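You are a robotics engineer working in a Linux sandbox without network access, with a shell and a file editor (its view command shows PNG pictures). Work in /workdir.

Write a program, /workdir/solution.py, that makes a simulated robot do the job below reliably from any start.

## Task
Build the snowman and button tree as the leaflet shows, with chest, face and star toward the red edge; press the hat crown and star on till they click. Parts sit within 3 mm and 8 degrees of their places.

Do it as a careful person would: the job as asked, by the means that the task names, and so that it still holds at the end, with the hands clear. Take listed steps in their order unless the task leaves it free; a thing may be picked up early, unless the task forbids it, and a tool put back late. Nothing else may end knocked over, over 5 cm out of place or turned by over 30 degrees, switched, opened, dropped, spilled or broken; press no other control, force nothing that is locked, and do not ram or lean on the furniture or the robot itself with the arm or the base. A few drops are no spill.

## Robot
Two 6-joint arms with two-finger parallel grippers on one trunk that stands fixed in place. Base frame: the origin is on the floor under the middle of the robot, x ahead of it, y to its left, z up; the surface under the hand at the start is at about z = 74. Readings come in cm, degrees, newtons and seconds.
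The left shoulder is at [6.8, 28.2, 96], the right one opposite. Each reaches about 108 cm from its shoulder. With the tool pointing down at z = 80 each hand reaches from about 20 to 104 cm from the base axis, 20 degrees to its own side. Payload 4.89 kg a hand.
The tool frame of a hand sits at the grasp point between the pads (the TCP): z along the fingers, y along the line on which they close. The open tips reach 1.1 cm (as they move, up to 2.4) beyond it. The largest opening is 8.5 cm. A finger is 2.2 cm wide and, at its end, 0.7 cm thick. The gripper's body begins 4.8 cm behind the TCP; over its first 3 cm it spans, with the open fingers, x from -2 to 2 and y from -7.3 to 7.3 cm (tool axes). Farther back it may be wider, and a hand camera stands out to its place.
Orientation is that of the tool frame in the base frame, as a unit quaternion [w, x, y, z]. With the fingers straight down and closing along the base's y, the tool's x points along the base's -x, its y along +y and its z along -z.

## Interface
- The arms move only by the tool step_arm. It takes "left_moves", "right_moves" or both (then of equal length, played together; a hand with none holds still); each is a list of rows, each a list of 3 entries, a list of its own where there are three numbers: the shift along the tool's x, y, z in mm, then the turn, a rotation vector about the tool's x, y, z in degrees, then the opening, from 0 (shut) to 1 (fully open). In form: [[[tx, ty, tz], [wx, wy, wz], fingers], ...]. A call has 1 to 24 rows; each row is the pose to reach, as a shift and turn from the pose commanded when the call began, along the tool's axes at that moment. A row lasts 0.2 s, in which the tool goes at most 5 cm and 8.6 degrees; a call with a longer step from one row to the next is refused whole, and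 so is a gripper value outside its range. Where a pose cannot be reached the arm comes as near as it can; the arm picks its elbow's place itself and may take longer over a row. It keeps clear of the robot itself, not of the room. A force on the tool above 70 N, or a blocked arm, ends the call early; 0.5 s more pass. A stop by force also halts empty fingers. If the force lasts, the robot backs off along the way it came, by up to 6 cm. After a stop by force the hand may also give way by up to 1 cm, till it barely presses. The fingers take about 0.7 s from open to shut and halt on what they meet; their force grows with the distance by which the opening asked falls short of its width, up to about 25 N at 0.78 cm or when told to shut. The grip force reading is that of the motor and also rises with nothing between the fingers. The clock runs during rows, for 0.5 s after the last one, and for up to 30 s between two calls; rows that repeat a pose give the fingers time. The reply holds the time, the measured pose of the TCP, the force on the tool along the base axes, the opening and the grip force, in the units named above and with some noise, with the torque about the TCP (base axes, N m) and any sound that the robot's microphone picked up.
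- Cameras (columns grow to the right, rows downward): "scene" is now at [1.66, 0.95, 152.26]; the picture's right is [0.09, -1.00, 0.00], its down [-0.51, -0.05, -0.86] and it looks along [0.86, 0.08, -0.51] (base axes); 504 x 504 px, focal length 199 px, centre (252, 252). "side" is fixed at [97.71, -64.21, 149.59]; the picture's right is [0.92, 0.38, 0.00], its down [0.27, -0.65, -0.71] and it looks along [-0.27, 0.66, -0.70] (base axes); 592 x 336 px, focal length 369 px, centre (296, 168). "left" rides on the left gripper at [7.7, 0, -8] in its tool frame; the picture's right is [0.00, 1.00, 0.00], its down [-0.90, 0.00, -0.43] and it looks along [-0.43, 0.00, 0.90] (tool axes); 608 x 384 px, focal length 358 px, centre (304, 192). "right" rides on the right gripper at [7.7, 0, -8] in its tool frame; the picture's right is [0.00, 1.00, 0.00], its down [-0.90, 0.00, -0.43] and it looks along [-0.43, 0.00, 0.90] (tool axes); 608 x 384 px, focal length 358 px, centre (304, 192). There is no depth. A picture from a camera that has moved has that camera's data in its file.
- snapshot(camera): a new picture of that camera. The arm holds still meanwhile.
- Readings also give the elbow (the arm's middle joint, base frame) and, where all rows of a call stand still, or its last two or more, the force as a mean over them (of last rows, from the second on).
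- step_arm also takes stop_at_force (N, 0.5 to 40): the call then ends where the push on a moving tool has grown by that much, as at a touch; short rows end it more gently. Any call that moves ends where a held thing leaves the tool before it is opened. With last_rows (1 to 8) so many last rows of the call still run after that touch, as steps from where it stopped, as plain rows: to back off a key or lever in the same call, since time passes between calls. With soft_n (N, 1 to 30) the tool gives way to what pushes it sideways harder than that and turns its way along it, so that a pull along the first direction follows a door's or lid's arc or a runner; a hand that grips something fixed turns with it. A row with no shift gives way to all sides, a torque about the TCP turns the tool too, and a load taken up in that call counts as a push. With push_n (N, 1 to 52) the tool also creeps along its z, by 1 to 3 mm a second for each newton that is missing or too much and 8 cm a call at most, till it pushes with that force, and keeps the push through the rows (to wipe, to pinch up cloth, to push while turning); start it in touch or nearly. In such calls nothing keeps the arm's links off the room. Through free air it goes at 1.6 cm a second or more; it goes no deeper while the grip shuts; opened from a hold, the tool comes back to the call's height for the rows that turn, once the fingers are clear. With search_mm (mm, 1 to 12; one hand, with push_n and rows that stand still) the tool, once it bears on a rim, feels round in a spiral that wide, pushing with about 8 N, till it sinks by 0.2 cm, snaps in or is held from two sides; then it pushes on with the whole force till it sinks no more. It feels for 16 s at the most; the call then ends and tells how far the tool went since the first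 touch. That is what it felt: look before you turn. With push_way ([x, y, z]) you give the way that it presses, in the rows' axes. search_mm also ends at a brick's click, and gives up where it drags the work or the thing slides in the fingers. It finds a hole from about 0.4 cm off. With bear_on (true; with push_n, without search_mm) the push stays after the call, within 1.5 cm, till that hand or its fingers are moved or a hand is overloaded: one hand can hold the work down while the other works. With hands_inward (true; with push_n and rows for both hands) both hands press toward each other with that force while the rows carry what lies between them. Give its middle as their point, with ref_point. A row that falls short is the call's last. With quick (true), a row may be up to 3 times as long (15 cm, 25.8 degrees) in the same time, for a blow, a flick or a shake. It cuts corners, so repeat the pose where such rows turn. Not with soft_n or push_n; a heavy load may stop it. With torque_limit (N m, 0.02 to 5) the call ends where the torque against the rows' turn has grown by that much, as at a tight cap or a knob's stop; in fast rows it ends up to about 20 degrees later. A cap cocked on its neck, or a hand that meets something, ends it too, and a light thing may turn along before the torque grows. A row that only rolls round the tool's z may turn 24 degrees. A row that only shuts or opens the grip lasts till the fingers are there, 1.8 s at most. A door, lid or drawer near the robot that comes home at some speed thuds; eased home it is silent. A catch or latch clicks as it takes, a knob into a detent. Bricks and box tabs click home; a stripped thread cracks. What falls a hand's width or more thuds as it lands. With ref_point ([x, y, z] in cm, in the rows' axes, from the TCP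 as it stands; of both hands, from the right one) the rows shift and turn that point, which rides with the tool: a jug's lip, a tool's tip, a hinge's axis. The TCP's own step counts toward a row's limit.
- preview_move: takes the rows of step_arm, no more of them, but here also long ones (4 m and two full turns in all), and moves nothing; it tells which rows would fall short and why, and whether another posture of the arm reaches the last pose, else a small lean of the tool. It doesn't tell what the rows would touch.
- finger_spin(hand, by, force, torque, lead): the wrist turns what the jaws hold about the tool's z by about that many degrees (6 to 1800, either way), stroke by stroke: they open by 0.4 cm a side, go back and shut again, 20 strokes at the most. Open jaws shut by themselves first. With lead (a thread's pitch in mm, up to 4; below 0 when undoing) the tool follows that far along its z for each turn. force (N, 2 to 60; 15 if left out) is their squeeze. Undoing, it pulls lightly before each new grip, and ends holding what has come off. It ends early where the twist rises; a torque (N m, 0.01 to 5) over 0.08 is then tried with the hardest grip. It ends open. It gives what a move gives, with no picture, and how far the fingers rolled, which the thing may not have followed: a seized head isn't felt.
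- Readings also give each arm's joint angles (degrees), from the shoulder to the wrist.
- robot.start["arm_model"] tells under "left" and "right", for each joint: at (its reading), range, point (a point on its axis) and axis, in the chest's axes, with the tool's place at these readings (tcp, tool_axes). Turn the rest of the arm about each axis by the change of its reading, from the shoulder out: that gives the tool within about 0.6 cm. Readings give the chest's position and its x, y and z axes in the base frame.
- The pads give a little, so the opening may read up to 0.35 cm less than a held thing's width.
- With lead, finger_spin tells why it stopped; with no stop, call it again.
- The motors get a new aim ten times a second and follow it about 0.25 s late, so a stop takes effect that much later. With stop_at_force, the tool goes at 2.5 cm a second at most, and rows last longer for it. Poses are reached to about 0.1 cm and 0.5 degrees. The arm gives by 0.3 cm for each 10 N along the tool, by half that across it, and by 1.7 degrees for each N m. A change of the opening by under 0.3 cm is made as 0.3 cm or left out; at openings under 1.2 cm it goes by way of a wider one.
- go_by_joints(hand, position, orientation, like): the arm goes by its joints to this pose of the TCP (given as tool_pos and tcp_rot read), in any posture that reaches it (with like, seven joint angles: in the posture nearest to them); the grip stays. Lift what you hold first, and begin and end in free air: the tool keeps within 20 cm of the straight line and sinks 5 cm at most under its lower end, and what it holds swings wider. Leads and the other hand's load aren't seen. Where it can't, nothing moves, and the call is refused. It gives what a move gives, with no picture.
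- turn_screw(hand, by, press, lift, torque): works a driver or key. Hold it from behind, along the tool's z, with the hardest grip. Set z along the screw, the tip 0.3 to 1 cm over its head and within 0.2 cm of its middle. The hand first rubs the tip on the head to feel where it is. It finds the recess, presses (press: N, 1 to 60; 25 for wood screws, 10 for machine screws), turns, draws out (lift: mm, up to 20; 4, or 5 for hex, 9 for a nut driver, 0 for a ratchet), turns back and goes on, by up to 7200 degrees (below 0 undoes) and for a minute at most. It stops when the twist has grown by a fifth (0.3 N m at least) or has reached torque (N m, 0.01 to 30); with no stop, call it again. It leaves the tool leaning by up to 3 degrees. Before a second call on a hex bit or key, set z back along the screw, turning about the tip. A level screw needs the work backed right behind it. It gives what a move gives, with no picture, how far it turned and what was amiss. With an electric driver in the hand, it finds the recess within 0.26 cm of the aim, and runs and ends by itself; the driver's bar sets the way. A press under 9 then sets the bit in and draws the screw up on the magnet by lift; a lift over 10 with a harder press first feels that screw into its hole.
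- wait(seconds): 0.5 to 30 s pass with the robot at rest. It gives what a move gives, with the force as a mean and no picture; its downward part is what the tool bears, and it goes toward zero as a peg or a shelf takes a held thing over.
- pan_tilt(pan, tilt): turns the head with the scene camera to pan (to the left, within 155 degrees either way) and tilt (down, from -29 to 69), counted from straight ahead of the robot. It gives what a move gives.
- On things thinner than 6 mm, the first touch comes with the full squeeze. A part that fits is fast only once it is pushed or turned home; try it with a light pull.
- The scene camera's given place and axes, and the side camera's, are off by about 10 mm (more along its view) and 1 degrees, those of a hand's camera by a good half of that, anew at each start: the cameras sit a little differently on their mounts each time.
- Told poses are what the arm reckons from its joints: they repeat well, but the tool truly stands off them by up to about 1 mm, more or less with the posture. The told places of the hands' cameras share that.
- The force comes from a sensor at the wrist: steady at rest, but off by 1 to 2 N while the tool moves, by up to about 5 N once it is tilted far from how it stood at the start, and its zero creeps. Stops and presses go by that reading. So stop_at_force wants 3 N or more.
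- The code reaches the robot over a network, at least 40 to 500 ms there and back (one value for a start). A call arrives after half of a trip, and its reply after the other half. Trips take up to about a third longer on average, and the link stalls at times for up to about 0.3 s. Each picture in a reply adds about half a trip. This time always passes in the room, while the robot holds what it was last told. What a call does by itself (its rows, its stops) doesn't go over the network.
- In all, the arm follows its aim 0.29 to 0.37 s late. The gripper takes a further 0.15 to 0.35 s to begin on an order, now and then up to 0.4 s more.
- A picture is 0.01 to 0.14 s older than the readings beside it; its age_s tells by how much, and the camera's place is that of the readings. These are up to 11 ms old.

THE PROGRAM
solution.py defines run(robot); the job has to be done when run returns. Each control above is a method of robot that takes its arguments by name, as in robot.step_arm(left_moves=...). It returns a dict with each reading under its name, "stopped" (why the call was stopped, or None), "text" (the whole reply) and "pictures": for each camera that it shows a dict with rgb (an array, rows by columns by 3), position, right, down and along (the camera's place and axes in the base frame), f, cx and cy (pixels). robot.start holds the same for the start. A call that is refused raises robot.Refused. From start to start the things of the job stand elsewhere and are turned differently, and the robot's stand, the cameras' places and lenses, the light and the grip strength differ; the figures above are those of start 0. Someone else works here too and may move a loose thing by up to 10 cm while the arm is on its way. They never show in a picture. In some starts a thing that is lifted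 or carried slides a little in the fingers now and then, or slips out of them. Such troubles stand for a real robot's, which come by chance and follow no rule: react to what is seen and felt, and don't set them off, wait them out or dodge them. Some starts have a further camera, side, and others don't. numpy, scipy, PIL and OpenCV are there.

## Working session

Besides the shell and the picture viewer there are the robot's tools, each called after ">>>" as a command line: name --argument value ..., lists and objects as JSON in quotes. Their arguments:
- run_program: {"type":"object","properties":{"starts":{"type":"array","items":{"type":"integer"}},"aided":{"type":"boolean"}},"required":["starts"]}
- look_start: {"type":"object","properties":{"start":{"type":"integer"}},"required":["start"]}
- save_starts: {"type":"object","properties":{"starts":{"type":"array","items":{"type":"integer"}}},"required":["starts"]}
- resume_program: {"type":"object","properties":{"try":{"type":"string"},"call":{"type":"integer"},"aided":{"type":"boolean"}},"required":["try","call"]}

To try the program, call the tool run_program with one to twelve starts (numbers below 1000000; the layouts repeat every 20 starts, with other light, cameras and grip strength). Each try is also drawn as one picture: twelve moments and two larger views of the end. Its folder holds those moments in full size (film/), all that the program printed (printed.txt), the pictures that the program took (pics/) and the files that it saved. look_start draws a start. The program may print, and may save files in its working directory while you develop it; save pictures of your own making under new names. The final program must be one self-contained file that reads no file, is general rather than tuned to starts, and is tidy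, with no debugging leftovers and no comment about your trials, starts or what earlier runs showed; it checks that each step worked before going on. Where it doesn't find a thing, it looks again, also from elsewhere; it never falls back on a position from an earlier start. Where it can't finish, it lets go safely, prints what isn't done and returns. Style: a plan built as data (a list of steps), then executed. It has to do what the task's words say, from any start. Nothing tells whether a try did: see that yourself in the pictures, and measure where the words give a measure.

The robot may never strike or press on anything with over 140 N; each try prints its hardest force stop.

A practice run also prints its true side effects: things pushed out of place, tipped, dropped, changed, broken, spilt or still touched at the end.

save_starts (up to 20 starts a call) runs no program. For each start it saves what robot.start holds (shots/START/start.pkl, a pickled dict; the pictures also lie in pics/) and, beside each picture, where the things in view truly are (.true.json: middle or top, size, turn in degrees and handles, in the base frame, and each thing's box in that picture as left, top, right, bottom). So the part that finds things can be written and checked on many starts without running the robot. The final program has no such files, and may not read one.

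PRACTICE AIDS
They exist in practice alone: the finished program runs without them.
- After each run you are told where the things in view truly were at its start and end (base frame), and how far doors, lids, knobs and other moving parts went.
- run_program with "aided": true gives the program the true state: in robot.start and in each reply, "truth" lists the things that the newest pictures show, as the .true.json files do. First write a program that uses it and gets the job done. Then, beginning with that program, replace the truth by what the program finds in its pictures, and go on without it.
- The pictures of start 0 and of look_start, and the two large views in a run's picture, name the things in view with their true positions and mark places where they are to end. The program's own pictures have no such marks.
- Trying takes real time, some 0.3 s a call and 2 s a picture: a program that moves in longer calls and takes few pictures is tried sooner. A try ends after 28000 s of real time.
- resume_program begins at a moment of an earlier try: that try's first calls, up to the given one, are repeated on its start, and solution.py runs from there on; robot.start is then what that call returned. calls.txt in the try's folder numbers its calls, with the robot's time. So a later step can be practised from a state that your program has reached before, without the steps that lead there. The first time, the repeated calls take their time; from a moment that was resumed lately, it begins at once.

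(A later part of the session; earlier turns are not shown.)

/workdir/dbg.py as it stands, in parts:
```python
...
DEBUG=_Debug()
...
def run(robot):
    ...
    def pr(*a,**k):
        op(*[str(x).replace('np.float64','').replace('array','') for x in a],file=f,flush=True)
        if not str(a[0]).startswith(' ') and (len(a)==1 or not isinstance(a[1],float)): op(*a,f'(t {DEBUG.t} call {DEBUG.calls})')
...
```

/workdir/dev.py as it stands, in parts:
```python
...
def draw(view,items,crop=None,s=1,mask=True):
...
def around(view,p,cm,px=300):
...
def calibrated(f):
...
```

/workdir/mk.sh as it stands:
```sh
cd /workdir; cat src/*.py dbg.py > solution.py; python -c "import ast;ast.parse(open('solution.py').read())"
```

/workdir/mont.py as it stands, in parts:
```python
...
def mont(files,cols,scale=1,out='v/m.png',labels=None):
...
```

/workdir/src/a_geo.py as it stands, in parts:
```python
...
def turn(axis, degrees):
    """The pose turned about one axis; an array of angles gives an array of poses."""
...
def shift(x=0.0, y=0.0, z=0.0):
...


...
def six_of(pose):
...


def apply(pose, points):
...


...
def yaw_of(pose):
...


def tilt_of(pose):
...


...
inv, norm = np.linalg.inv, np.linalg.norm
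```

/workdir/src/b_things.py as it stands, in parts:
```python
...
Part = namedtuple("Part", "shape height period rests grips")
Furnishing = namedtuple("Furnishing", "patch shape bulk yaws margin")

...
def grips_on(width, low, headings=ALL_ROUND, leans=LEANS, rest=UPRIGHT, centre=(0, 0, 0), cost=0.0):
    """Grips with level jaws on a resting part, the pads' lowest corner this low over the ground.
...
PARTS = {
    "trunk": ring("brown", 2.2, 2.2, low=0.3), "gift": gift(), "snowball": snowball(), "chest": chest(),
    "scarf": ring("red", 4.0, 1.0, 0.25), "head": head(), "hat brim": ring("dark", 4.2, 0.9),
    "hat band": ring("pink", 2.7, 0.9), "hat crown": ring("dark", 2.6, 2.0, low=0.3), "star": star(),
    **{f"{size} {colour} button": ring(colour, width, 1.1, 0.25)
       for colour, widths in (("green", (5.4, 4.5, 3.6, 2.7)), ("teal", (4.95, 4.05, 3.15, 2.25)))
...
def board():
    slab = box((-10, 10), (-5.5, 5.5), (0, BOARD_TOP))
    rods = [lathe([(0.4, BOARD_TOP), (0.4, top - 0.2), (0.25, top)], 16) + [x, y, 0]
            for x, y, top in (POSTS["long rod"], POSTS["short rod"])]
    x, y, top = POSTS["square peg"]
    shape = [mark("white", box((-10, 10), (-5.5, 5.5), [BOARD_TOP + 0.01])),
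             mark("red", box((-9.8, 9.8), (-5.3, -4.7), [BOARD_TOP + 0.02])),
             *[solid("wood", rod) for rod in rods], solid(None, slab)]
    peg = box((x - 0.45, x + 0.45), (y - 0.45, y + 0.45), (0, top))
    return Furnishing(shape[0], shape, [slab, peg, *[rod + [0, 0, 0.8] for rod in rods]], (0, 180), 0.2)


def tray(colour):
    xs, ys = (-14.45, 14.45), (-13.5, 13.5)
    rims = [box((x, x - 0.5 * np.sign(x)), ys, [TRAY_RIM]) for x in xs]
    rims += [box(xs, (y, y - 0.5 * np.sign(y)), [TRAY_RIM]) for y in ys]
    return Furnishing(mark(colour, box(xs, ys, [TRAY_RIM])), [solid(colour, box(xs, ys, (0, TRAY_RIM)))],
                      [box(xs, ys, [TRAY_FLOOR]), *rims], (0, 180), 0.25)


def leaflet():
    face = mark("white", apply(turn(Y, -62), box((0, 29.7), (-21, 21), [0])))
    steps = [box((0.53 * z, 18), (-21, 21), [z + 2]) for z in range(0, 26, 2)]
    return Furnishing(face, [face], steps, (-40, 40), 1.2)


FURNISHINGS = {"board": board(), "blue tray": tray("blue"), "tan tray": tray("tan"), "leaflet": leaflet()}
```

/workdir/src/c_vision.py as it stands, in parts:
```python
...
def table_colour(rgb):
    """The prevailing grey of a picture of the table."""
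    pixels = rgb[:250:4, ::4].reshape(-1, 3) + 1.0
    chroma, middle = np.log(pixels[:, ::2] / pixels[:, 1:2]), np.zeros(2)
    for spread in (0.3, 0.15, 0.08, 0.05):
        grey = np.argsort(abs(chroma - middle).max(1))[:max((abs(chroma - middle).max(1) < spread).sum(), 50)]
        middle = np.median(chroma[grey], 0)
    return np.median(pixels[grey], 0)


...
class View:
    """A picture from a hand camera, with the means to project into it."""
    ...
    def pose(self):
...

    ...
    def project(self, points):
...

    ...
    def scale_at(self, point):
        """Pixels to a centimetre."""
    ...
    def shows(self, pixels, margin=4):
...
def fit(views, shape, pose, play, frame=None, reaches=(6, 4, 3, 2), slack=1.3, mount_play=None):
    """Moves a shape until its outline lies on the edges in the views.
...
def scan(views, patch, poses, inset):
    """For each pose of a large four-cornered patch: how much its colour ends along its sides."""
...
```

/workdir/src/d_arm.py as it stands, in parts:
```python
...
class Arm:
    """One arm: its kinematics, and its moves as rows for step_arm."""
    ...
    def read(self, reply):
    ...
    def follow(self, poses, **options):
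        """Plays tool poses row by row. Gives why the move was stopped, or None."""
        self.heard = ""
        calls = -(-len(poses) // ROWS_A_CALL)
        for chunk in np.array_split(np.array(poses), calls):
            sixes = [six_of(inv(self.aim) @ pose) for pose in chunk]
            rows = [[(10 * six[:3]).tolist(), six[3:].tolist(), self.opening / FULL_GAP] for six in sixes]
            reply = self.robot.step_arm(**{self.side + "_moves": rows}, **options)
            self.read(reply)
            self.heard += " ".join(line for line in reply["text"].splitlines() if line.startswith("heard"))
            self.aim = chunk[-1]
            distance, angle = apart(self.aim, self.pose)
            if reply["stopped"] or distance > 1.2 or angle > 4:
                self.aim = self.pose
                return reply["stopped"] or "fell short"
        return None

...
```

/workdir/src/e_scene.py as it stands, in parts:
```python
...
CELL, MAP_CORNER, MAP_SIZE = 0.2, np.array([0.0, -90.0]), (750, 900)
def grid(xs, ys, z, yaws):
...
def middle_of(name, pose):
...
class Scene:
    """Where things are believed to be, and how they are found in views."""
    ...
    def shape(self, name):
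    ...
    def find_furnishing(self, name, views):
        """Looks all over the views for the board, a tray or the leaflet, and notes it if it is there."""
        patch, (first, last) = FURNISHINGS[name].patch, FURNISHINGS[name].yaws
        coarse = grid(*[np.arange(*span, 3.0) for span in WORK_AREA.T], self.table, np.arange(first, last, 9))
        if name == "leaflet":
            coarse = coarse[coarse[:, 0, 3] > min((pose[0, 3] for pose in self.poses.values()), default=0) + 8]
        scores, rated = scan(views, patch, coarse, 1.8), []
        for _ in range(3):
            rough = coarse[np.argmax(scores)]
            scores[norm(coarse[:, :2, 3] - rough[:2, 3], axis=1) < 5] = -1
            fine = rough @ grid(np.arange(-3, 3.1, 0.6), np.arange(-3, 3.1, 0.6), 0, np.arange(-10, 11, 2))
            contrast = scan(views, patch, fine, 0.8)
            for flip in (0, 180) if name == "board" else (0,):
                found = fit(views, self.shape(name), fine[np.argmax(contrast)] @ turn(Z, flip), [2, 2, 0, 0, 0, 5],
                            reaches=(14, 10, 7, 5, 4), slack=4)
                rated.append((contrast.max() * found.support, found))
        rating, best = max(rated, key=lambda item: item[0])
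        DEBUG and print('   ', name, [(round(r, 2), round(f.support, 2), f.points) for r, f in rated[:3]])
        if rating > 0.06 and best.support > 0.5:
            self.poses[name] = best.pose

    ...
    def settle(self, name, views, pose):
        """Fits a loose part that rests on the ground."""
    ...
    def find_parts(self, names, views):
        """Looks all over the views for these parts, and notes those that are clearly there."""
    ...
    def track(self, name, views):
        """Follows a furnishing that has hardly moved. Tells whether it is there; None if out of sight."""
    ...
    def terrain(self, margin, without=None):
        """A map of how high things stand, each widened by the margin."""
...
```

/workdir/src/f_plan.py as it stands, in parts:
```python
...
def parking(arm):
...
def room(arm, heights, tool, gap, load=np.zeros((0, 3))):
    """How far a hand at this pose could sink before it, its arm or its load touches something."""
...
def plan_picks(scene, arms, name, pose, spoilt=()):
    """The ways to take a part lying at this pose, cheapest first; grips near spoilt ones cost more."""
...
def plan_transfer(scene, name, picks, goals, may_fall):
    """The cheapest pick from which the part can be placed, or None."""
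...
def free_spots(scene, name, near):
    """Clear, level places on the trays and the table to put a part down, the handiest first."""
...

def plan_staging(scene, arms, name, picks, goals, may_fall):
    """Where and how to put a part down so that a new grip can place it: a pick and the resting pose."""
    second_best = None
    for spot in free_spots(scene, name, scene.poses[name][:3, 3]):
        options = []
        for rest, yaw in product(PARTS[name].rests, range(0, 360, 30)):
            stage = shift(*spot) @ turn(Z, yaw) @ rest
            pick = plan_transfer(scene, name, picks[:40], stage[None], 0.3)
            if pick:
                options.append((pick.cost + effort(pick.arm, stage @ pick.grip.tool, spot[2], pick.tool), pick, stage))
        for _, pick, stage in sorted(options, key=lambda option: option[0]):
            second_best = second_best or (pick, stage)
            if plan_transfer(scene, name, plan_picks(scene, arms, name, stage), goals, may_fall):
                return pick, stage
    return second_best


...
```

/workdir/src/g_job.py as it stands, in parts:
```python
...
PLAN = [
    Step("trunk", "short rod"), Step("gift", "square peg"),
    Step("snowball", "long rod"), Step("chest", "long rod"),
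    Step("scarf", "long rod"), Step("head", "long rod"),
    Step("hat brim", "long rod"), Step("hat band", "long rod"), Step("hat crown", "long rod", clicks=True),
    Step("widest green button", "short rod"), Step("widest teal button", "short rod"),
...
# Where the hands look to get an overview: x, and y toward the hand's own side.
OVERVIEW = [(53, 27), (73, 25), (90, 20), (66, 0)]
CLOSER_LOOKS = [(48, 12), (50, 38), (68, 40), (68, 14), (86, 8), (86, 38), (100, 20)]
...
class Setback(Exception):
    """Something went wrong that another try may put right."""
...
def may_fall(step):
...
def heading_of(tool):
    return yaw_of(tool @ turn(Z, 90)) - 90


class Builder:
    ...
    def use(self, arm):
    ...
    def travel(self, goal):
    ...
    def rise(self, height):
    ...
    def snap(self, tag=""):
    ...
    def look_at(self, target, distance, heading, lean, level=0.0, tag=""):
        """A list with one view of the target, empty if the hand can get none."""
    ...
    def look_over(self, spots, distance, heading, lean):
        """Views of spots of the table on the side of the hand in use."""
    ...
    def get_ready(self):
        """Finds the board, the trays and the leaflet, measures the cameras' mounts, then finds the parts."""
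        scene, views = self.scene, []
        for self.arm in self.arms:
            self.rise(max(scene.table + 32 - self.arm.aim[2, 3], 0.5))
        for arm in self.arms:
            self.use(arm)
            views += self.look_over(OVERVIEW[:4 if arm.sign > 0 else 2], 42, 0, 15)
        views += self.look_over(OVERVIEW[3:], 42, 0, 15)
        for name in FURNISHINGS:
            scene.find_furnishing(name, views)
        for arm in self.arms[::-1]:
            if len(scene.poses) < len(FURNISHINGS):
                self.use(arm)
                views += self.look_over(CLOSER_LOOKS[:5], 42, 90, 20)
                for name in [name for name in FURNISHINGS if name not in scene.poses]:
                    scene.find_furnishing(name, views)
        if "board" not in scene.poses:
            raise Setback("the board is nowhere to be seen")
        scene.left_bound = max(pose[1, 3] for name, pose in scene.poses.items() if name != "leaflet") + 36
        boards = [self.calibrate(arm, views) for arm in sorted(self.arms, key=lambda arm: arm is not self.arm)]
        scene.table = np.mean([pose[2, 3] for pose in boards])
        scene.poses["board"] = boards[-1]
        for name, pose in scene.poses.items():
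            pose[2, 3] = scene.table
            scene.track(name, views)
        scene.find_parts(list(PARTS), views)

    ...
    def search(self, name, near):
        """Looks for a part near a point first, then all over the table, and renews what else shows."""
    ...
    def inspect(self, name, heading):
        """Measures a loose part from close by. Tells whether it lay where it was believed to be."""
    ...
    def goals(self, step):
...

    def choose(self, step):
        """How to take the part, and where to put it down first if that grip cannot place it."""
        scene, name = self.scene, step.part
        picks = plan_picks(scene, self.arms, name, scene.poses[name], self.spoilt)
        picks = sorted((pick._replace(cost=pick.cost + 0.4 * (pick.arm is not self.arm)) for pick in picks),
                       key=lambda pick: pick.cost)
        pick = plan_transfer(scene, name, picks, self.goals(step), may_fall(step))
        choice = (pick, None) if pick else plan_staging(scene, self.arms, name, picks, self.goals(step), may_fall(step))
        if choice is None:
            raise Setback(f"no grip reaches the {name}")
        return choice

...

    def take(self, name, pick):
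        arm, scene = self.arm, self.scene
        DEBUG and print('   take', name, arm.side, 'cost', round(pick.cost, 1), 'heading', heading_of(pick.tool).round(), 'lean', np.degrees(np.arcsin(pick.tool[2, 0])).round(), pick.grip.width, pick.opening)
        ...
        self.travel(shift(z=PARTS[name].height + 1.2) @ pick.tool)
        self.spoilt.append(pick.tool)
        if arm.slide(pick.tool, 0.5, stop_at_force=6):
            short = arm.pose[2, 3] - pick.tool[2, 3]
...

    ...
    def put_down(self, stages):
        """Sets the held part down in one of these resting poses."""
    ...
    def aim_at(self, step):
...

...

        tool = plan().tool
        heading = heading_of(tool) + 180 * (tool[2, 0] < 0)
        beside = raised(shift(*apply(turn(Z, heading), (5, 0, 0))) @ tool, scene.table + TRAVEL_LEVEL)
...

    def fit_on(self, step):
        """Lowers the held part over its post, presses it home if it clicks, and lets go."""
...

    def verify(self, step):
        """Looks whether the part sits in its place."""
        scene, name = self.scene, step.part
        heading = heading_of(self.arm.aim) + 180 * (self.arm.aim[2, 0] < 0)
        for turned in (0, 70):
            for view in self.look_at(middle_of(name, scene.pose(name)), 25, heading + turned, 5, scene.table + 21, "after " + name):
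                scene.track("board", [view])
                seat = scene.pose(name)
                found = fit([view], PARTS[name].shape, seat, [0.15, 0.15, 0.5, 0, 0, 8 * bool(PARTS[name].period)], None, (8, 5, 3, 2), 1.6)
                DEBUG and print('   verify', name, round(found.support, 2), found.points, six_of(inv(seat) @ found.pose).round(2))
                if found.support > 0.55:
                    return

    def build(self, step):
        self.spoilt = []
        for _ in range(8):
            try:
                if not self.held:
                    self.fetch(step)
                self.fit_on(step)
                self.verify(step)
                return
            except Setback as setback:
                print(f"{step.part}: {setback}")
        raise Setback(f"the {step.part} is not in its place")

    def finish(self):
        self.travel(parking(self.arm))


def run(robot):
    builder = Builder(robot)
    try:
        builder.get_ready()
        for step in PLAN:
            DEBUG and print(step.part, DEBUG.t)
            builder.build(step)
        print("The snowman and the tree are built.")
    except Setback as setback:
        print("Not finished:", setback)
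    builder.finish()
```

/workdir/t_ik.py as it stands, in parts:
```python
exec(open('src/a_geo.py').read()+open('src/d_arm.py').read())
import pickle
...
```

View /workdir/runs/009_start200/film.png

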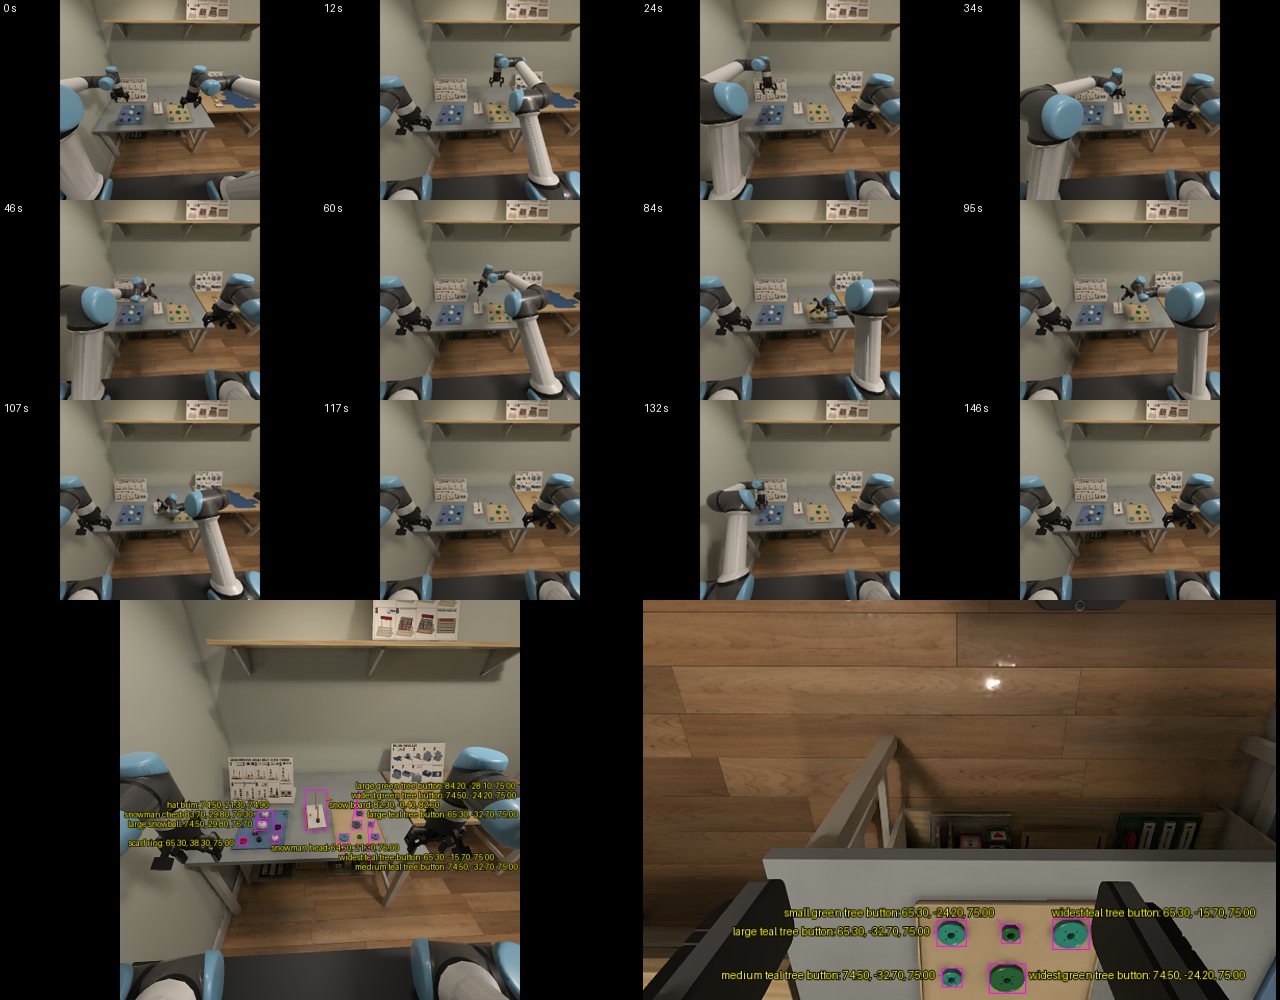

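```bash
cd /workdir; cat > rv.py <<'EOF'
from dev import *
def load(run):
    f=glob.glob(f'/workdir/runs/{run}*/views.pkl')[0] if '_' in run else glob.glob(f'/workdir/runs/*_start{run}/views.pkl')[-1]
    L=pickle.load(open(f,'rb'));arms={s:Arm(fr,s) for s in('left','right')};out=[]
    for d in L:
        a=arms[d['side']];a.mount=[e for e in L if e['side']==d['side']][-1]['mount'];a.gains=d['gains'];a.gap=d['gap']
        p=dict(d['pic']);p['rgb']=cv2.imdecode(p.pop('png'),1);d['rgb']=p['rgb']
        d['view']=View(p,a);s=Scene(d['table']);s.poses=dict(d['poses']);s.built=dict(d['built']);d['scene']=s;out.append(d)
    return out
def items(d):
    s=d['scene'];it=[(s.shape(n),p) for n,p in s.poses.items()]
    if 'board' in s.poses: it+=[(PARTS[n].shape,s.pose(n)) for n in s.built]
    if d['held']: it.append((PARTS[d['held']].shape,d['view'].tool@inv(d['grip'][0])))
    return it
if __name__=='__main__':
    L=load(sys.argv[1])
    if len(sys.argv)==2:
        print(' | '.join(f"{k} {d['tag']} c{d['call']}" for k,d in enumerate(L)))
    else:
        ks=eval(sys.argv[2]);raw=len(sys.argv)>3 and 'r' in sys.argv[3]
        mont([L[k]['rgb'][...,::-1] if raw else draw(L[k]['view'],items(L[k])) for k in ks],2 if len(ks)<7 else 3,1 if len(ks)<7 else .75,'v/a.png',[f"{k} {L[k]['tag']}" for k in ks])
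EOF
python rv.py 200; python rv.py 203; python rv.py 200 "[-2,-1]"; cp v/a.png v/b.png; python rv.py 203 "[0,1,2,3,4,5,-1,-2,-3]" r
```

```text
0 survey c5 | 1 survey c7 | 2 survey c9 | 3 survey c11 | 4 survey c14 | 5 survey c16 | 6 survey c18 | 7 board c20 | 8 board c22 | 9 board c24 | 10 board c26 | 11 board c29 | 12 board c31 | 13 board c33 | 14 board c35 | 15 look trunk c37 | 16 grip trunk c41 | 17 hover trunk c43 | 18 after trunk c50 | 19 look gift c53 | 20 survey c60
0 survey c5 | 1 survey c7 | 2 survey c9 | 3 survey c11 | 4 survey c14 | 5 survey c16 | 6 survey c18 | 7 survey c20 | 8 survey c22 | 9 survey c24 | 10 survey c26 | 11 survey c28 | 12 survey c31 | 13 survey c33 | 14 survey c35 | 15 survey c37 | 16 survey c39 | 17 board c41 | 18 board c43 | 19 board c45 | 20 board c47 | 21 board c49 | 22 board c51 | 23 board c53 | 24 board c55 | 25 board c58 | 26 board c60 | 27 board c62 | 28 board c64
```

View /workdir/v/b.png

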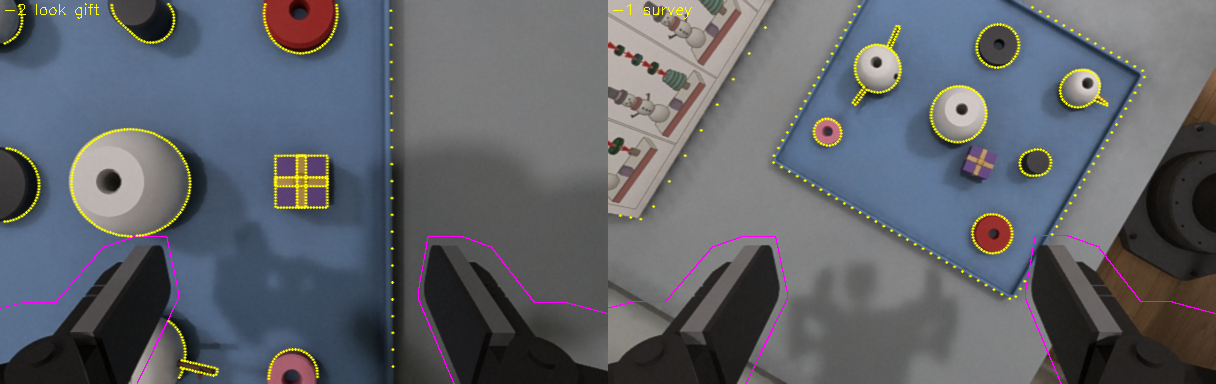

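View /workdir/v/a.png

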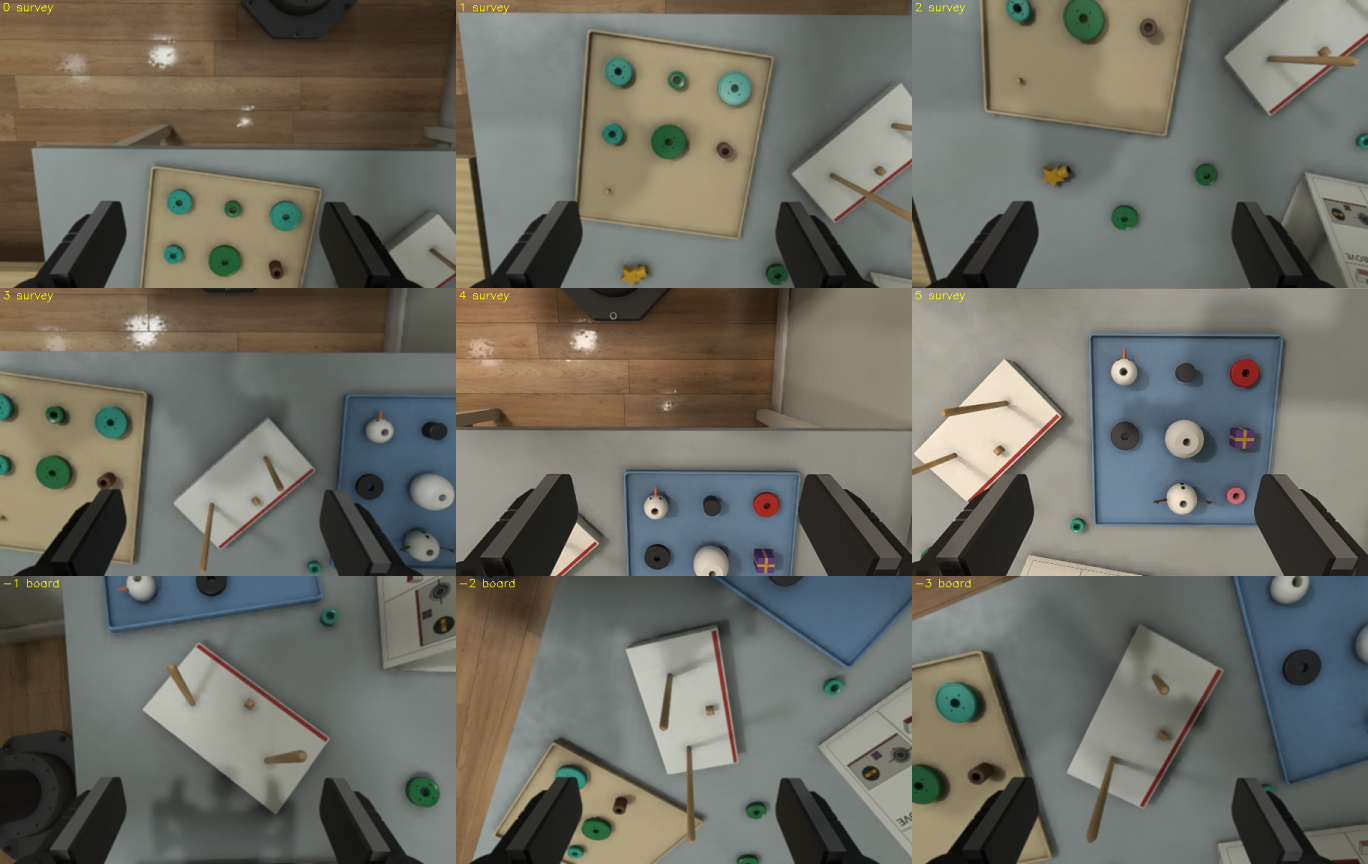

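```bash
cd /workdir; cat > t12.py <<'EOF'
from rv import *
import json
for r in('200','203'):
    L=load(r);print({d['side']:d['gains'] for d in L},[table_colour(d['rgb']) for d in L[:7]])
for k in range(20):
    T={}
    for f in glob.glob(f'shots/{k}/pics/*.true.json'):
        j=json.load(open(f))
        for t in (j if isinstance(j,list) else j['things']): T[t['name']]=t
    if k==0: print(list(T.values())[0],list(T))
    key='middle' if 'middle' in list(T.values())[0] else 'centre'
    P=np.array([t[key] for t in T.values() if key in t]);print(k,len(P),P.min(0)[:2],P.max(0)[:2],T['snow board'][key][:2])
EOF
python t12.py
```

```text
{'right': array([132., 128., 118.]), 'left': array([124., 120., 107.])} [array([132., 128., 118.]), array([109., 106.,  98.]), array([113., 109., 101.]), array([94., 91., 84.]), array([124., 120., 107.]), array([123., 119., 107.]), array([111., 107.,  96.])]
{'right': array([115.,  92.,  67.]), 'left': array([141., 135., 119.])} [array([115.,  92.,  67.]), array([127., 135., 132.]), array([116., 123., 120.]), array([103., 110., 107.]), array([141., 135., 119.]), array([153., 150., 139.]), array([141., 138., 128.])]
{'name': 'snow board', 'centre': [82.3, -0.4, 82.6], 'size': [20.0, 11.0, 17.2], 'yaw': -176.0, 'tilt': 0, 'foot_top_z': [74.0, 91.2], 'box': [0, 127, 96, 293]} ['snow board', 'large snowball', 'snowman chest', 'scarf ring', 'snowman head', 'hat brim', 'hat band', 'tree trunk', 'widest green tree button', 'widest teal tree button', 'large green tree button', 'large teal tree button', 'medium green tree button', 'medium teal tree button', 'small green tree button', 'small teal tree button']
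0 16 [ 64.6 -32.7] [90.9 38.3] [82.3, -0.4]
1 16 [ 44.8 -37.7] [83.7 33.7] [58.7, -1.5]
2 16 [ 59.6 -39.5] [89.7 32.3] [75.8, -3.5]
3 16 [ 61.8 -35.7] [102.7  39.5] [73.9, 2.5]
4 16 [ 42.3 -38.6] [82.4 31.3] [59.4, -4.8]
5 16 [ 54.  -32.7] [85.3 40.9] [62.4, 3.4]
6 16 [ 49.5 -33.3] [76.2 39.6] [59.5, 3.4]
7 16 [ 48.7 -32.7] [84.8 39.8] [66.6, 2.1]
8 16 [ 43.9 -37.7] [75.8 31.4] [53.1, -0.9]
9 16 [ 53.9 -41.4] [81.6 36.3] [62.3, -1.5]
10 16 [ 61.6 -32.6] [84.1 40.7] [78.7, 2.2]
11 16 [ 59.6 -32.7] [92.5 39.1] [72.9, 3.9]
12 16 [ 42.  -36.7] [73.4 33.6] [56.4, -2.2]
13 16 [ 58.2 -30.8] [86.3 43.3] [68.4, 7.0]
14 16 [ 42.9 -39.4] [76.9 32.5] [55.7, -1.2]
15 16 [ 64.2 -37.7] [93.7 35.4] [76.9, -1.5]
16 16 [ 41.4 -30.4] [75.5 43.9] [55.1, 8.5]
17 16 [ 52.6 -34.7] [88.7 39.5] [67.6, 2.4]
18 16 [ 54.1 -38.4] [82.4 35.3] [64.8, -0.8]
19 16 [ 58.1 -40.8] [86.4 33.3] [72.6, -1.0]
```

```bash
cd /workdir; cat > t13.py <<'EOF'
from rv import *
L=load('200');d=L[-1];s=d['scene'];s.left_bound=66
s.find_parts([p for p in PARTS if p not in s.built],[d['view']])
for n in ('gift','snowball','hat crown','scarf','chest','hat band'): print(n,s.poses[n][:3,3],yaw_of(s.poses[n]).round())
arms=[Arm(fr,'right'),Arm(fr,'left')]
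name='gift';pose=s.poses[name];tight=s.terrain(0,name)
for lean in (0,10,22,33,42,52):
    print(lean,[[round(room(arms[1],tight,pose@g.tool,2.6+sp),1) for sp in(0,.8)] for g in grips_on(2.6,.5,range(0,360,90),{lean:0})])
c=((pose[:2,3]-MAP_CORNER)/CELL).astype(int)
im=np.clip((tight[c[1]-70:c[1]+70,c[0]-70:c[0]+70]-74)*50,0,255).astype(np.uint8)
im=cv2.cvtColor(cv2.resize(im,None,fx=5,fy=5,interpolation=0),cv2.COLOR_GRAY2BGR)
for p in apply(pose,PARTS[name].shape[0].points): cv2.circle(im,tuple((((p[:2]-MAP_CORNER)/CELL-c+70.5)*5).astype(int)),3,(0,0,255),-1)
cv2.imwrite('v/a.png',im)
EOF
python t13.py | sed 's/np.float64//g'
```

```text
gift [70.28 32.74 74.4 ] 8.0
snowball [74.45 29.7  74.4 ] 0.0
hat crown [65.23 29.85 74.4 ] 0.0
scarf [65.22 38.24 74.4 ] 0.0
chest [83.66 29.7  74.4 ] -90.0
hat band [85.31 37.6  74.4 ] 0.0
0 [[(-3.3), (-3.8)], [(-3.6), (-3.8)], [(-3.3), (-3.8)], [(-3.6), (-3.8)]]
10 [[(-0.8), (-0.7)], [(-3.6), (-3.6)], [(-3.6), (-3.6)], [(-0.8), (-0.7)]]
22 [[(-2.1), (-2.0)], [(-3.3), (-3.2)], [(-3.1), (-3.2)], [(-2.3), (-2.5)]]
33 [[(-2.6), (-2.7)], [(-2.9), (-2.9)], [(-2.9), (-2.9)], [(-2.6), (-3.0)]]
42 [[(-2.8), (-3.1)], [(-2.7), (-2.7)], [(-2.4), (-2.6)], [(-3.1), (-3.1)]]
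52 [[(-3.3), (-3.2)], [(-209.3), (-209.3)], [(-2.2), (-2.1)], [(-3.3), (-3.5)]]
```

View /workdir/v/a.png

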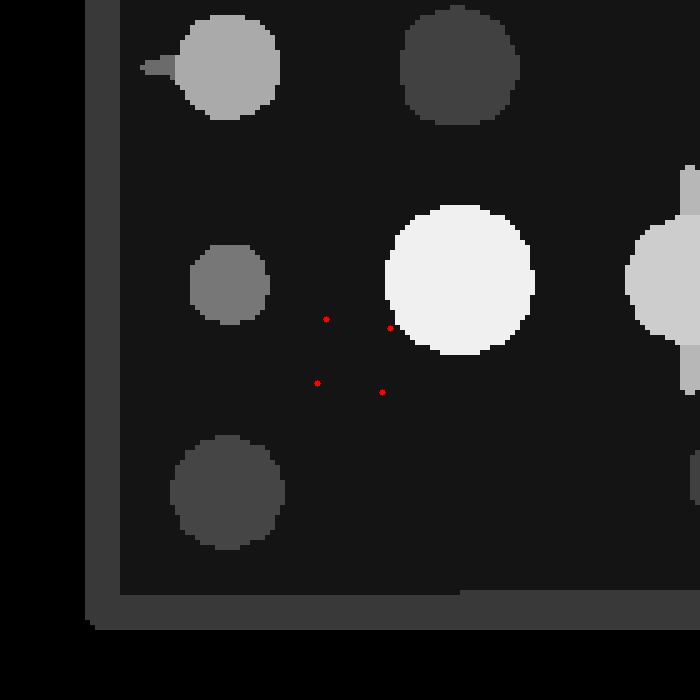

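```bash
cd /workdir; cat t11.py | head -40; cat > t14.py <<'EOF'
from dev import *
V,T=calibrated('runs/007_start106/log2.pkl')
print([t for t,v in V])
p=np.array(T['small teal tree button']['centre']);print(p)
s=Scene(74);views=[v for t,v in V if t=='survey']
for n in FURNISHINGS: s.find_furnishing(n,views); s.track(n,views)
print(apply(inv(s.poses['blue tray']),p))
vs=sorted([v for t,v in V if v.shows(v.project(p[None]))[0]],key=lambda v:-v.scale_at(p))[:3]
mont([draw(v,[(s.shape('blue tray'),s.poses['blue tray'])],**around(v,p,8,400)) for v in vs],3,1,'v/a.png')
EOF
python t14.py
```

```text
from dev import *
import dev
for st in (101,104,105,106,107):
    L,T=pickle.load(open(f'runs/007_start{st}/log2.pkl','rb'));A={s:Arm(fr,s) for s in('right','left')};V=[(t,View(p,A[s])) for t,s,p in L]
    class RB: start=fr.start
    B=Builder(RB);B.arms=list(A.values());B.arm=B.arms[0];S=B.scene
    sv=[v for t,v in V if t=='survey']
    for n in FURNISHINGS: S.find_furnishing(n,sv)
    for a in A.values():
        fit([v for t,v in V if v.arm is a],BOARD,S.poses['board'],[2,2,.15,0,0,5],reaches=(16,12,8,6,4,3,2,2),mount_play=[.7,.7,1.2,.7,.7,.7]);a.aim=parking(a)
    for n in list(S.poses): S.track(n,sv)
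    S.left_bound=S.poses['blue tray'][1,3]+36
    S.find_parts(list(PARTS),sv);print(st,[n for n in PARTS if n not in S.poses]);o=[]
    for step in PLAN:
        n=step.part;t0=time.time()
        if n in S.poses:
            try:
                pick,stage=B.choose(step);pl=plan_place(S,S.terrain(0,n),pick.arm,pick.tool,pick.grip,B.goals(step),may_fall(step))
                o.append(f"{n[:9]} {pick.arm.side[0]} c{pick.cost:.1f} h{heading_of(pick.tool):.0f} l{np.degrees(np.arcsin(pick.tool[2,0])):.0f} "+(f"->h{heading_of(pl.tool):.0f} c{pl.cost:.1f} s{pl.short:.1f}" if pl else 'STAGE')+f" {time.time()-t0:.1f}s")
            except Setback as e: o.append(str(e))
            del S.poses[n]
        S.built[n]=seat_of(step)
    print(' | '.join(o))
right [ 0.07 -0.06 -0.08 -0.02] [ 0.2  -0.1  -0.36 -0.6  -0.19  0.04] 0.96
left [ 0.03 -0.01 -0.1  -0.  ] [-0.62  0.78 -0.89 -0.03  0.04 -0.07] 0.97
['survey', 'survey', 'survey', 'board', 'board', 'board', 'survey', 'survey', 'survey', 'board', 'board', 'board']
[72.4 19.4 75. ]
[-11.43 -13.95   1.  ]
```

View /workdir/v/a.png

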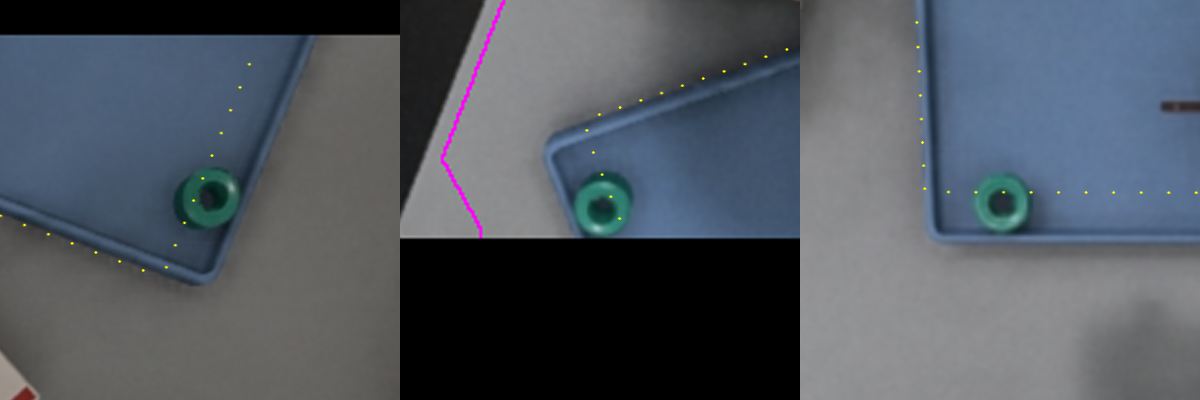

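```bash
cd /workdir; cat > ed.py <<'EOF'
def sub(f,a,b):
    p='/workdir/src/'+f;s=open(p).read()
    assert s.count(a)==1,(s.count(a),a)
    open(p,'w').write(s.replace(a,b))
def between(f,start,end,b):
    p='/workdir/src/'+f;s=open(p).read()
    assert s.count(start)==1,(s.count(start),start)
    i=s.index(start);j=s.index(end,i+1) if end else len(s)
    open(p,'w').write(s[:i]+b+s[j:])
EOF
cat > e1.py <<'EOF'
from ed import *
sub('b_things.py','namedtuple("Furnishing", "patch shape bulk yaws margin")','namedtuple("Furnishing", "patch shape bulk yaws twins margin")')
sub('b_things.py','for rod in rods]], (0, 180), 0.2)','for rod in rods]], (0, 180), (0, 180), 0.2)')
sub('b_things.py','*rims], (0, 180), 0.25)','*rims], (0, 90), (0, 90), 0.15)')
sub('b_things.py','(-40, 40), 1.2)','(-40, 40), (0,), 1.2)')
sub('b_things.py','x - 0.5 * np.sign(x)','x - 0.4 * np.sign(x)')
sub('b_things.py','y - 0.5 * np.sign(y)','y - 0.4 * np.sign(y)')
between('e_scene.py','            fine = rough @','        rating, best','''            for twin in FURNISHINGS[name].twins:
                fine = rough @ grid(np.arange(-3, 3.1, 0.6), np.arange(-3, 3.1, 0.6), 0, np.arange(-10, 11, 2) + twin)
                contrast = scan(views, patch, fine, 0.8)
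                found = fit(views, self.shape(name), fine[np.argmax(contrast)], [2, 2, 0, 0, 0, 5],
                            reaches=(14, 10, 7, 5, 4), slack=4)
                rated.append((contrast.max() * found.support, found))
''')
sub('c_vision.py','''    pixels = rgb[:250:4, ::4].reshape(-1, 3) + 1.0''','''    pixels = rgb[130:250:3, 80:-80:3].reshape(-1, 3) + 1.0''')
sub('c_vision.py','"""The prevailing grey of a picture of the table."""','"""The prevailing grey in the middle of a picture of the table."""')
sub('g_job.py','OVERVIEW = [(53, 27), (73, 25), (90, 20), (66, 0)]','OVERVIEW = [(72, 12), (88, 24), (72, 32), (53, 27), (56, 0)]')
between('g_job.py','        for arm in self.arms:\n            self.use(arm)\n            views += self.look_over(OVERVIEW[:4','        for name in FURNISHINGS:\n            scene.find','''        for arm in self.arms:
            self.use(arm)
            views += self.look_over(OVERVIEW, 42, 0, 15)
''')
between('g_job.py','    def choose(self, step):','    def take(','''    def picks(self, name):
        picks = plan_picks(self.scene, self.arms, name, self.scene.poses[name], self.spoilt)
        return sorted((pick._replace(cost=pick.cost + 0.4 * (pick.arm is not self.arm)) for pick in picks),
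                      key=lambda pick: pick.cost)

    def choose(self, name, goals, fall):
        """How to take the part, and where to put it down first if that grip cannot bring it to a goal."""
        picks = self.picks(name)
        pick = plan_transfer(self.scene, name, picks, goals, fall)
        return (pick, None) if pick else picks and plan_staging(self.scene, self.arms, name, picks, goals, fall)

    def fetch(self, name, goals, fall, may_clear=True):
        """Ends with the part in a grip that can bring it to one of the goals."""
        scene = self.scene
        for _ in range(7):
            if name not in scene.poses:
                self.search(name, self.arm.pose[:3, 3])
            choice = self.choose(name, goals, fall)
            if choice:
                self.use(choice[0].arm)
            if not self.inspect(name, heading_of(choice[0].tool if choice else self.arm.aim)):
                self.search(name, scene.poses[name][:3, 3])
                continue
            choice = self.choose(name, goals, fall)
            if not choice:
                if not may_clear:
                    break
                self.make_room(name)
            elif choice[0].arm is not self.arm:
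                self.use(choice[0].arm)
            else:
                pick, stage = choice
                self.take(name, pick)
                if stage is None:
                    return
                self.put_down(stage[None])
        raise Setback(f"the {name} could not be taken")

    def make_room(self, name):
        """Moves aside a loose part that keeps the fingers from this one."""
        scene, rated = self.scene, []
        for other in [other for other in PARTS if other in scene.poses and other != name]:
            distance = norm(scene.poses[other][:2, 3] - scene.poses[name][:2, 3])
            if distance < 9 and self.picks(other):
                pose = scene.poses.pop(other)
                rated.append((distance + 10 * (not self.picks(name)), other))
                scene.poses[other] = pose
        if not rated:
            raise Setback(f"no grip reaches the {name}")
        _, other = min(rated)
        DEBUG and print('   make room', rated)
        self.fetch(other, aside(scene, other, scene.poses[other]), 0.3, may_clear=False)
        self.put_down(aside(scene, other, self.arm.pose @ inv(self.grip.tool)))

''')
sub('g_job.py','''        self.spoilt.append(pick.tool)
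''','''        seen = scene.settle(name, [self.snap("pregrip " + name)], scene.poses[name])
        DEBUG and print('   pregrip', round(seen.support, 2), seen.points, (seen.pose - scene.poses[name])[:3, 3])
        if seen.points > 8 and (seen.support < 0.3 or norm((seen.pose - scene.poses[name])[:2, 3]) > 0.4):
            self.rise(4)
            raise Setback(f"the {name} is no longer under the fingers")
        self.spoilt.append(pick.tool)
''')
sub('g_job.py','''    return yaw_of(tool @ turn(Z, 90)) - 90
''','''    """Where the hand's body leans to."""
    return yaw_of(tool @ turn(Z, 90)) - 90 + 180 * (tool[2, 0] < 0)
''')
sub('g_job.py','heading = heading_of(tool) + 180 * (tool[2, 0] < 0)','heading = heading_of(tool)')
between('g_job.py','    def verify(self, step):',None,'''    def verify(self, step):
        """Looks whether the part sits in its place; if not, it counts as loose again."""
        scene, name, part = self.scene, step.part, PARTS[step.part]
        heading = heading_of(self.arm.aim)
        for turned, lean in ((0, 5), (70, 20), (-70, 35)):
            for view in self.look_at(middle_of(name, scene.pose(name)), 25, heading + turned, lean, scene.table + 21,
                                     "after " + name):
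                scene.track("board", [view])
                seat = scene.pose(name)
                found = fit([view], part.shape, seat, [0.15, 0.15, 0.5, 0, 0, 8 * bool(part.period)], None, (8, 5, 3, 2), 1.6)
                *_, high, _, _, twist = six_of(inv(seat) @ found.pose)
                DEBUG and print('   verify', name, round(found.support, 2), found.points, six_of(inv(seat) @ found.pose).round(2))
                if found.support > 0.55 and abs(high) < 0.3 and abs(twist) < 5:
                    return
        del scene.built[name]
        if found.support > 0.55:
            scene.poses[name] = found.pose
        raise Setback(f"the {name} does not sit as it should")

    def set_aside(self):
        """Frees the hand, if it holds a part."""
        if self.held:
            self.put_down(aside(self.scene, self.held, self.arm.pose @ inv(self.grip.tool)))

    def build(self, step):
        self.spoilt, refused = [], 0
        for _ in range(10):
            try:
                if self.held and (self.held != step.part or refused >= 2):
                    self.set_aside()
                if not self.held:
                    refused = 0
                    self.fetch(step.part, self.goals(step), may_fall(step))
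                self.fit_on(step)
                self.verify(step)
                return
            except Setback as setback:
                refused += 1
                print(f"{step.part}: {setback}; trying again")
        raise Setback(f"the {step.part} is not in its place")

    def finish(self):
        """Lets go of anything held and takes the hand away."""
        for action in (self.set_aside, lambda: self.travel(parking(self.arm))):
            try:
                action()
            except Setback as setback:
                print("While clearing up:", setback)


def run(robot):
    builder = Builder(robot)
    try:
        builder.get_ready()
        for step in PLAN:
            DEBUG and print(step.part, DEBUG.t)
            builder.build(step)
        print("The snowman and the tree are built.")
    except Setback as setback:
        missing = [step.part for step in PLAN if step.part not in builder.scene.built]
        print(f"Stopped because {setback}. Not in place: {', '.join(missing)}.")
    builder.finish()
''')
sub('f_plan.py','def plan_staging(','''def aside(scene, name, pose):
    """Resting poses on free spots for a part that stands or lies as in this pose."""
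    rest = min(PARTS[name].rests, key=lambda rest: abs(tilt_of(rest) - tilt_of(pose)))
    return np.array([shift(*spot) @ turn(Z, yaw) @ rest
                     for spot in free_spots(scene, name, pose[:3, 3]) for yaw in range(0, 360, 30)]).reshape(-1, 4, 4)


def plan_staging(''')
sub('d_arm.py','''            reply = self.robot.step_arm(**{self.side + "_moves": rows}, **options)
''','''            try:
                reply = self.robot.step_arm(**{self.side + "_moves": rows}, **options)
            except self.robot.Refused as refusal:
                return f"refused ({refusal})"
''')
EOF
python e1.py; sh mk.sh; python t11.py
```

```text
101 []Traceback (most recent call last):
  File "/workdir/t11.py", line 18, in <module>
    pick,stage=B.choose(step);pl=plan_place(S,S.terrain(0,n),pick.arm,pick.tool,pick.grip,B.goals(step),may_fall(step))
               ~~~~~~~~^^^^^^
TypeError: Builder.choose() missing 2 required positional arguments: 'goals' and 'fall'
```

```bash
cd /workdir; sed -i 's/pick,stage=B.choose(step);/pick,stage=B.choose(n,B.goals(step),may_fall(step)) or (_ for _ in ()).throw(Setback("NOGRIP "+n));/' t11.py; python t11.py | cut -c1-1100 | sed 's/ [0-9.]*s |/ |/g'
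```

```text
101 []
trunk r c0.3 h-50 l33 ->h-54 c0.1 s0.0 | gift l c0.7 h-88 l33 ->h-174 c0.3 s0.0 | snowball l c0.7 h70 l33 ->h66 c0.7 s1.1 | chest l c0.8 h-268 l33 ->h-264 c0.2 s0.0 | scarf l c0.7 h-70 l33 ->h-124 c0.2 s0.0 | head l c0.7 h2 l33 ->h6 c0.2 s0.0 | hat brim l c0.7 h50 l33 ->h56 c0.1 s0.0 | hat band l c0.8 h-90 l33 ->h-114 c0.1 s0.0 | hat crown l c0.7 h60 l33 ->h66 c0.2 s0.0 | widest gr r c0.3 h-70 l33 ->h-64 c0.1 s0.0 | widest te r c0.3 h-50 l33 ->h-64 c0.1 s0.0 | large gre r c0.7 h0 l33 ->h16 c0.1 s0.0 | large tea r c0.3 h70 l33 ->h-234 c0.2 s0.0 | medium gr r c0.5 h-90 l33 ->h-54 c0.1 s0.0 | medium te r c0.3 h-80 l33 ->h-74 c0.2 s0.0 | small gre r c0.3 h-70 l33 ->h-74 c0.2 s0.0 | small tea l c0.8 h70 l33 ->h66 c0.1 s0.0 | star r c0.8 h-128 l45 ->h186 c0.5 s0.0 0.1s
104 ['large teal button']
trunk r c0.3 h-60 l33 ->h-58 c0.1 s0.0 | gift l c0.8 h5 l33 ->h-258 c0.6 s0.0 | snowball l c0.7 h70 l33 ->h72 c0.7 s1.1 | chest l c0.8 h-86 l33 ->h-168 c0.4 s0.1 | scarf l c0.7 h50 l33 ->h62 c0.2 s0.0 | head r c0.7 h5 l33 ->h-78 c0.3 s0.0 | hat brim r c0.7 h-50 l33 ->h-58 c0.1 s0.0 | hat band l c0.8 h-90 l33 ->h-138 c0.1 s0.0 | hat crown l c0.7 h60 l33 ->h72 c0.2 s0.0 | widest gr r c0.3 h90 l33 ->h-248 c0.1 s0.0 | widest te r c0.3 h60 l33 ->h-268 c0.1 s0.0 | large gre r c0.8 h-160 l33 ->h-118 c0.1 s0.0 | medium gr r c0.5 h-80 l33 ->h-38 c0.1 s0.0 | medium te r c0.3 h70 l33 ->h-268 c0.2 s0.0 | small gre r c0.3 h-70 l33 ->h-68 c0.1 s0.0 | small tea l c0.8 h-120 l33 ->h-148 c0.1 s0.0 | star r c0.8 h-225 l46 ->h-78 c0.8 s0.0 0.1s
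105 []
trunk r c0.4 h-70 l33 ->h-71 c0.1 s0.0 | gift l c0.8 h-93 l33 ->h-141 c0.2 s0.0 | snowball l c0.8 h80 l33 ->h69 c0.7 s1.1 | chest l c1.0 h-237 l33 ->h-231 c0.2 s0.0 | scarf l c0.7 h-70 l33 ->h-101 c0.2 s0.0 | head l c0.8 h-2 l33 ->h39 c0.2 s0.0 | hat brim l c0.8 h70 l33 ->h69 c0.1 s0.0 | hat band l c0.8 h-90 l33 ->h-141 c0.1 s0.0 | hat crown l c0.7 h70 l33 ->h59 c0.1 s0.0 | widest gr r c0.4 h-70 l33 ->h-61 c0.1 s0.0 | widest te r c0.3 h-60 l33 ->h-71 c0.1 s0.0 | large gre r c0.5 h-30 l33 ->h-31 c0.1 s0.0 | large tea r c0.3 h-60 l33 ->h-61 c0.2 s0.0 | medium gr r c0.5 h-90 l33 ->h-71 c0.1 s0.0 | medium te r c0.4 h-80 l33 ->h-71 c0.1 s0.0 | small gre r c0.3 h-70 l33 ->h-71 c0.2 s0.0 | small tea l c0.8 h80 l33 ->h69 c0.1 s0.0 | star r c0.7 h159 l-50 ->h219 c0.2 s0.0 0.1s
106 []
trunk r c0.4 h-60 l33 ->h-57 c0.1 s0.0 | gift l c0.8 h0 l33 ->h-27 c0.3 s0.0 | snowball l c0.8 h-90 l33 ->h-107 c0.7 s1.1 | chest l c0.8 h90 l33 ->h-117 c0.7 s0.0 | scarf l c0.7 h-70 l33 ->h-117 c0.2 s0.0 | head l c0.9 h12 l33 ->h-195 c0.9 s0.0 | hat brim l c0.7 h70 l33 ->h63 c0.1 s0.0 | hat band l c0.8 h-40 l33 ->h-37 c0.2 s0.0 | hat crown l c0.7 h70 l33 ->h63 c0.2 s0.0 | widest gr r c0.4 h-260 l33 ->h-217 c0.1 s0.0 | widest te r c0.3 h-60 l33 ->h-67 c0.2 s0.0 | large gre r c0.8 h-190 l33 ->h-167 c0.1 s0.0 | large tea r c0.3 h-70 l33 ->h-67 c0.2 s0.0 | medium gr r c0.4 h-80 l33 ->h-67 c0.2 s0.0 | medium te r c0.4 h90 l33 ->h-217 c0.2 s0.0 | small gre r c0.3 h-50 l33 ->h-57 c0.2 s0.0 | NOGRIP small teal button | star r c1.4 h-264 l45 ->h-27 c0.9 s0.0 0.1s
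107 ['star']
trunk r c0.4 h-250 l33 ->h-231 c0.1 s0.0 | gift l c0.8 h-96 l33 ->h-181 c0.3 s0.0 | snowball l c0.7 h70 l33 ->h69 c0.7 s1.1 | chest l c0.8 h84 l33 ->h89 c0.1 s0.0 | scarf l c0.7 h-70 l33 ->h-121 c0.2 s0.0 | head l c0.9 h6 l33 ->h11 c0.3 s0.0 | hat brim l c0.8 h60 l33 ->h69 c0.1 s0.0 | hat band l c0.8 h-30 l33 ->h-71 c0.1 s0.0 | hat crown l c0.7 h70 l33 ->h79 c0.2 s0.0 | widest gr r c0.3 h-70 l33 ->h-71 c0.1 s0.0 | widest te r c0.3 h-40 l33 ->h-61 c0.2 s0.0 | large gre r c0.5 h-240 l33 ->h-241 c0.1 s0.0 | large tea r c0.3 h-70 l33 ->h-71 c0.2 s0.0 | medium gr r c0.4 h-80 l33 ->h-71 c0.1 s0.0 | medium te r c0.3 h-80 l33 ->h-71 c0.1 s0.0 | small gre r c0.3 h-70 l33 ->h-81 c0.2 s0.0 | small tea l c1.0 h-250 l33 ->h-261 c0.1 s0.0 0.5s
```

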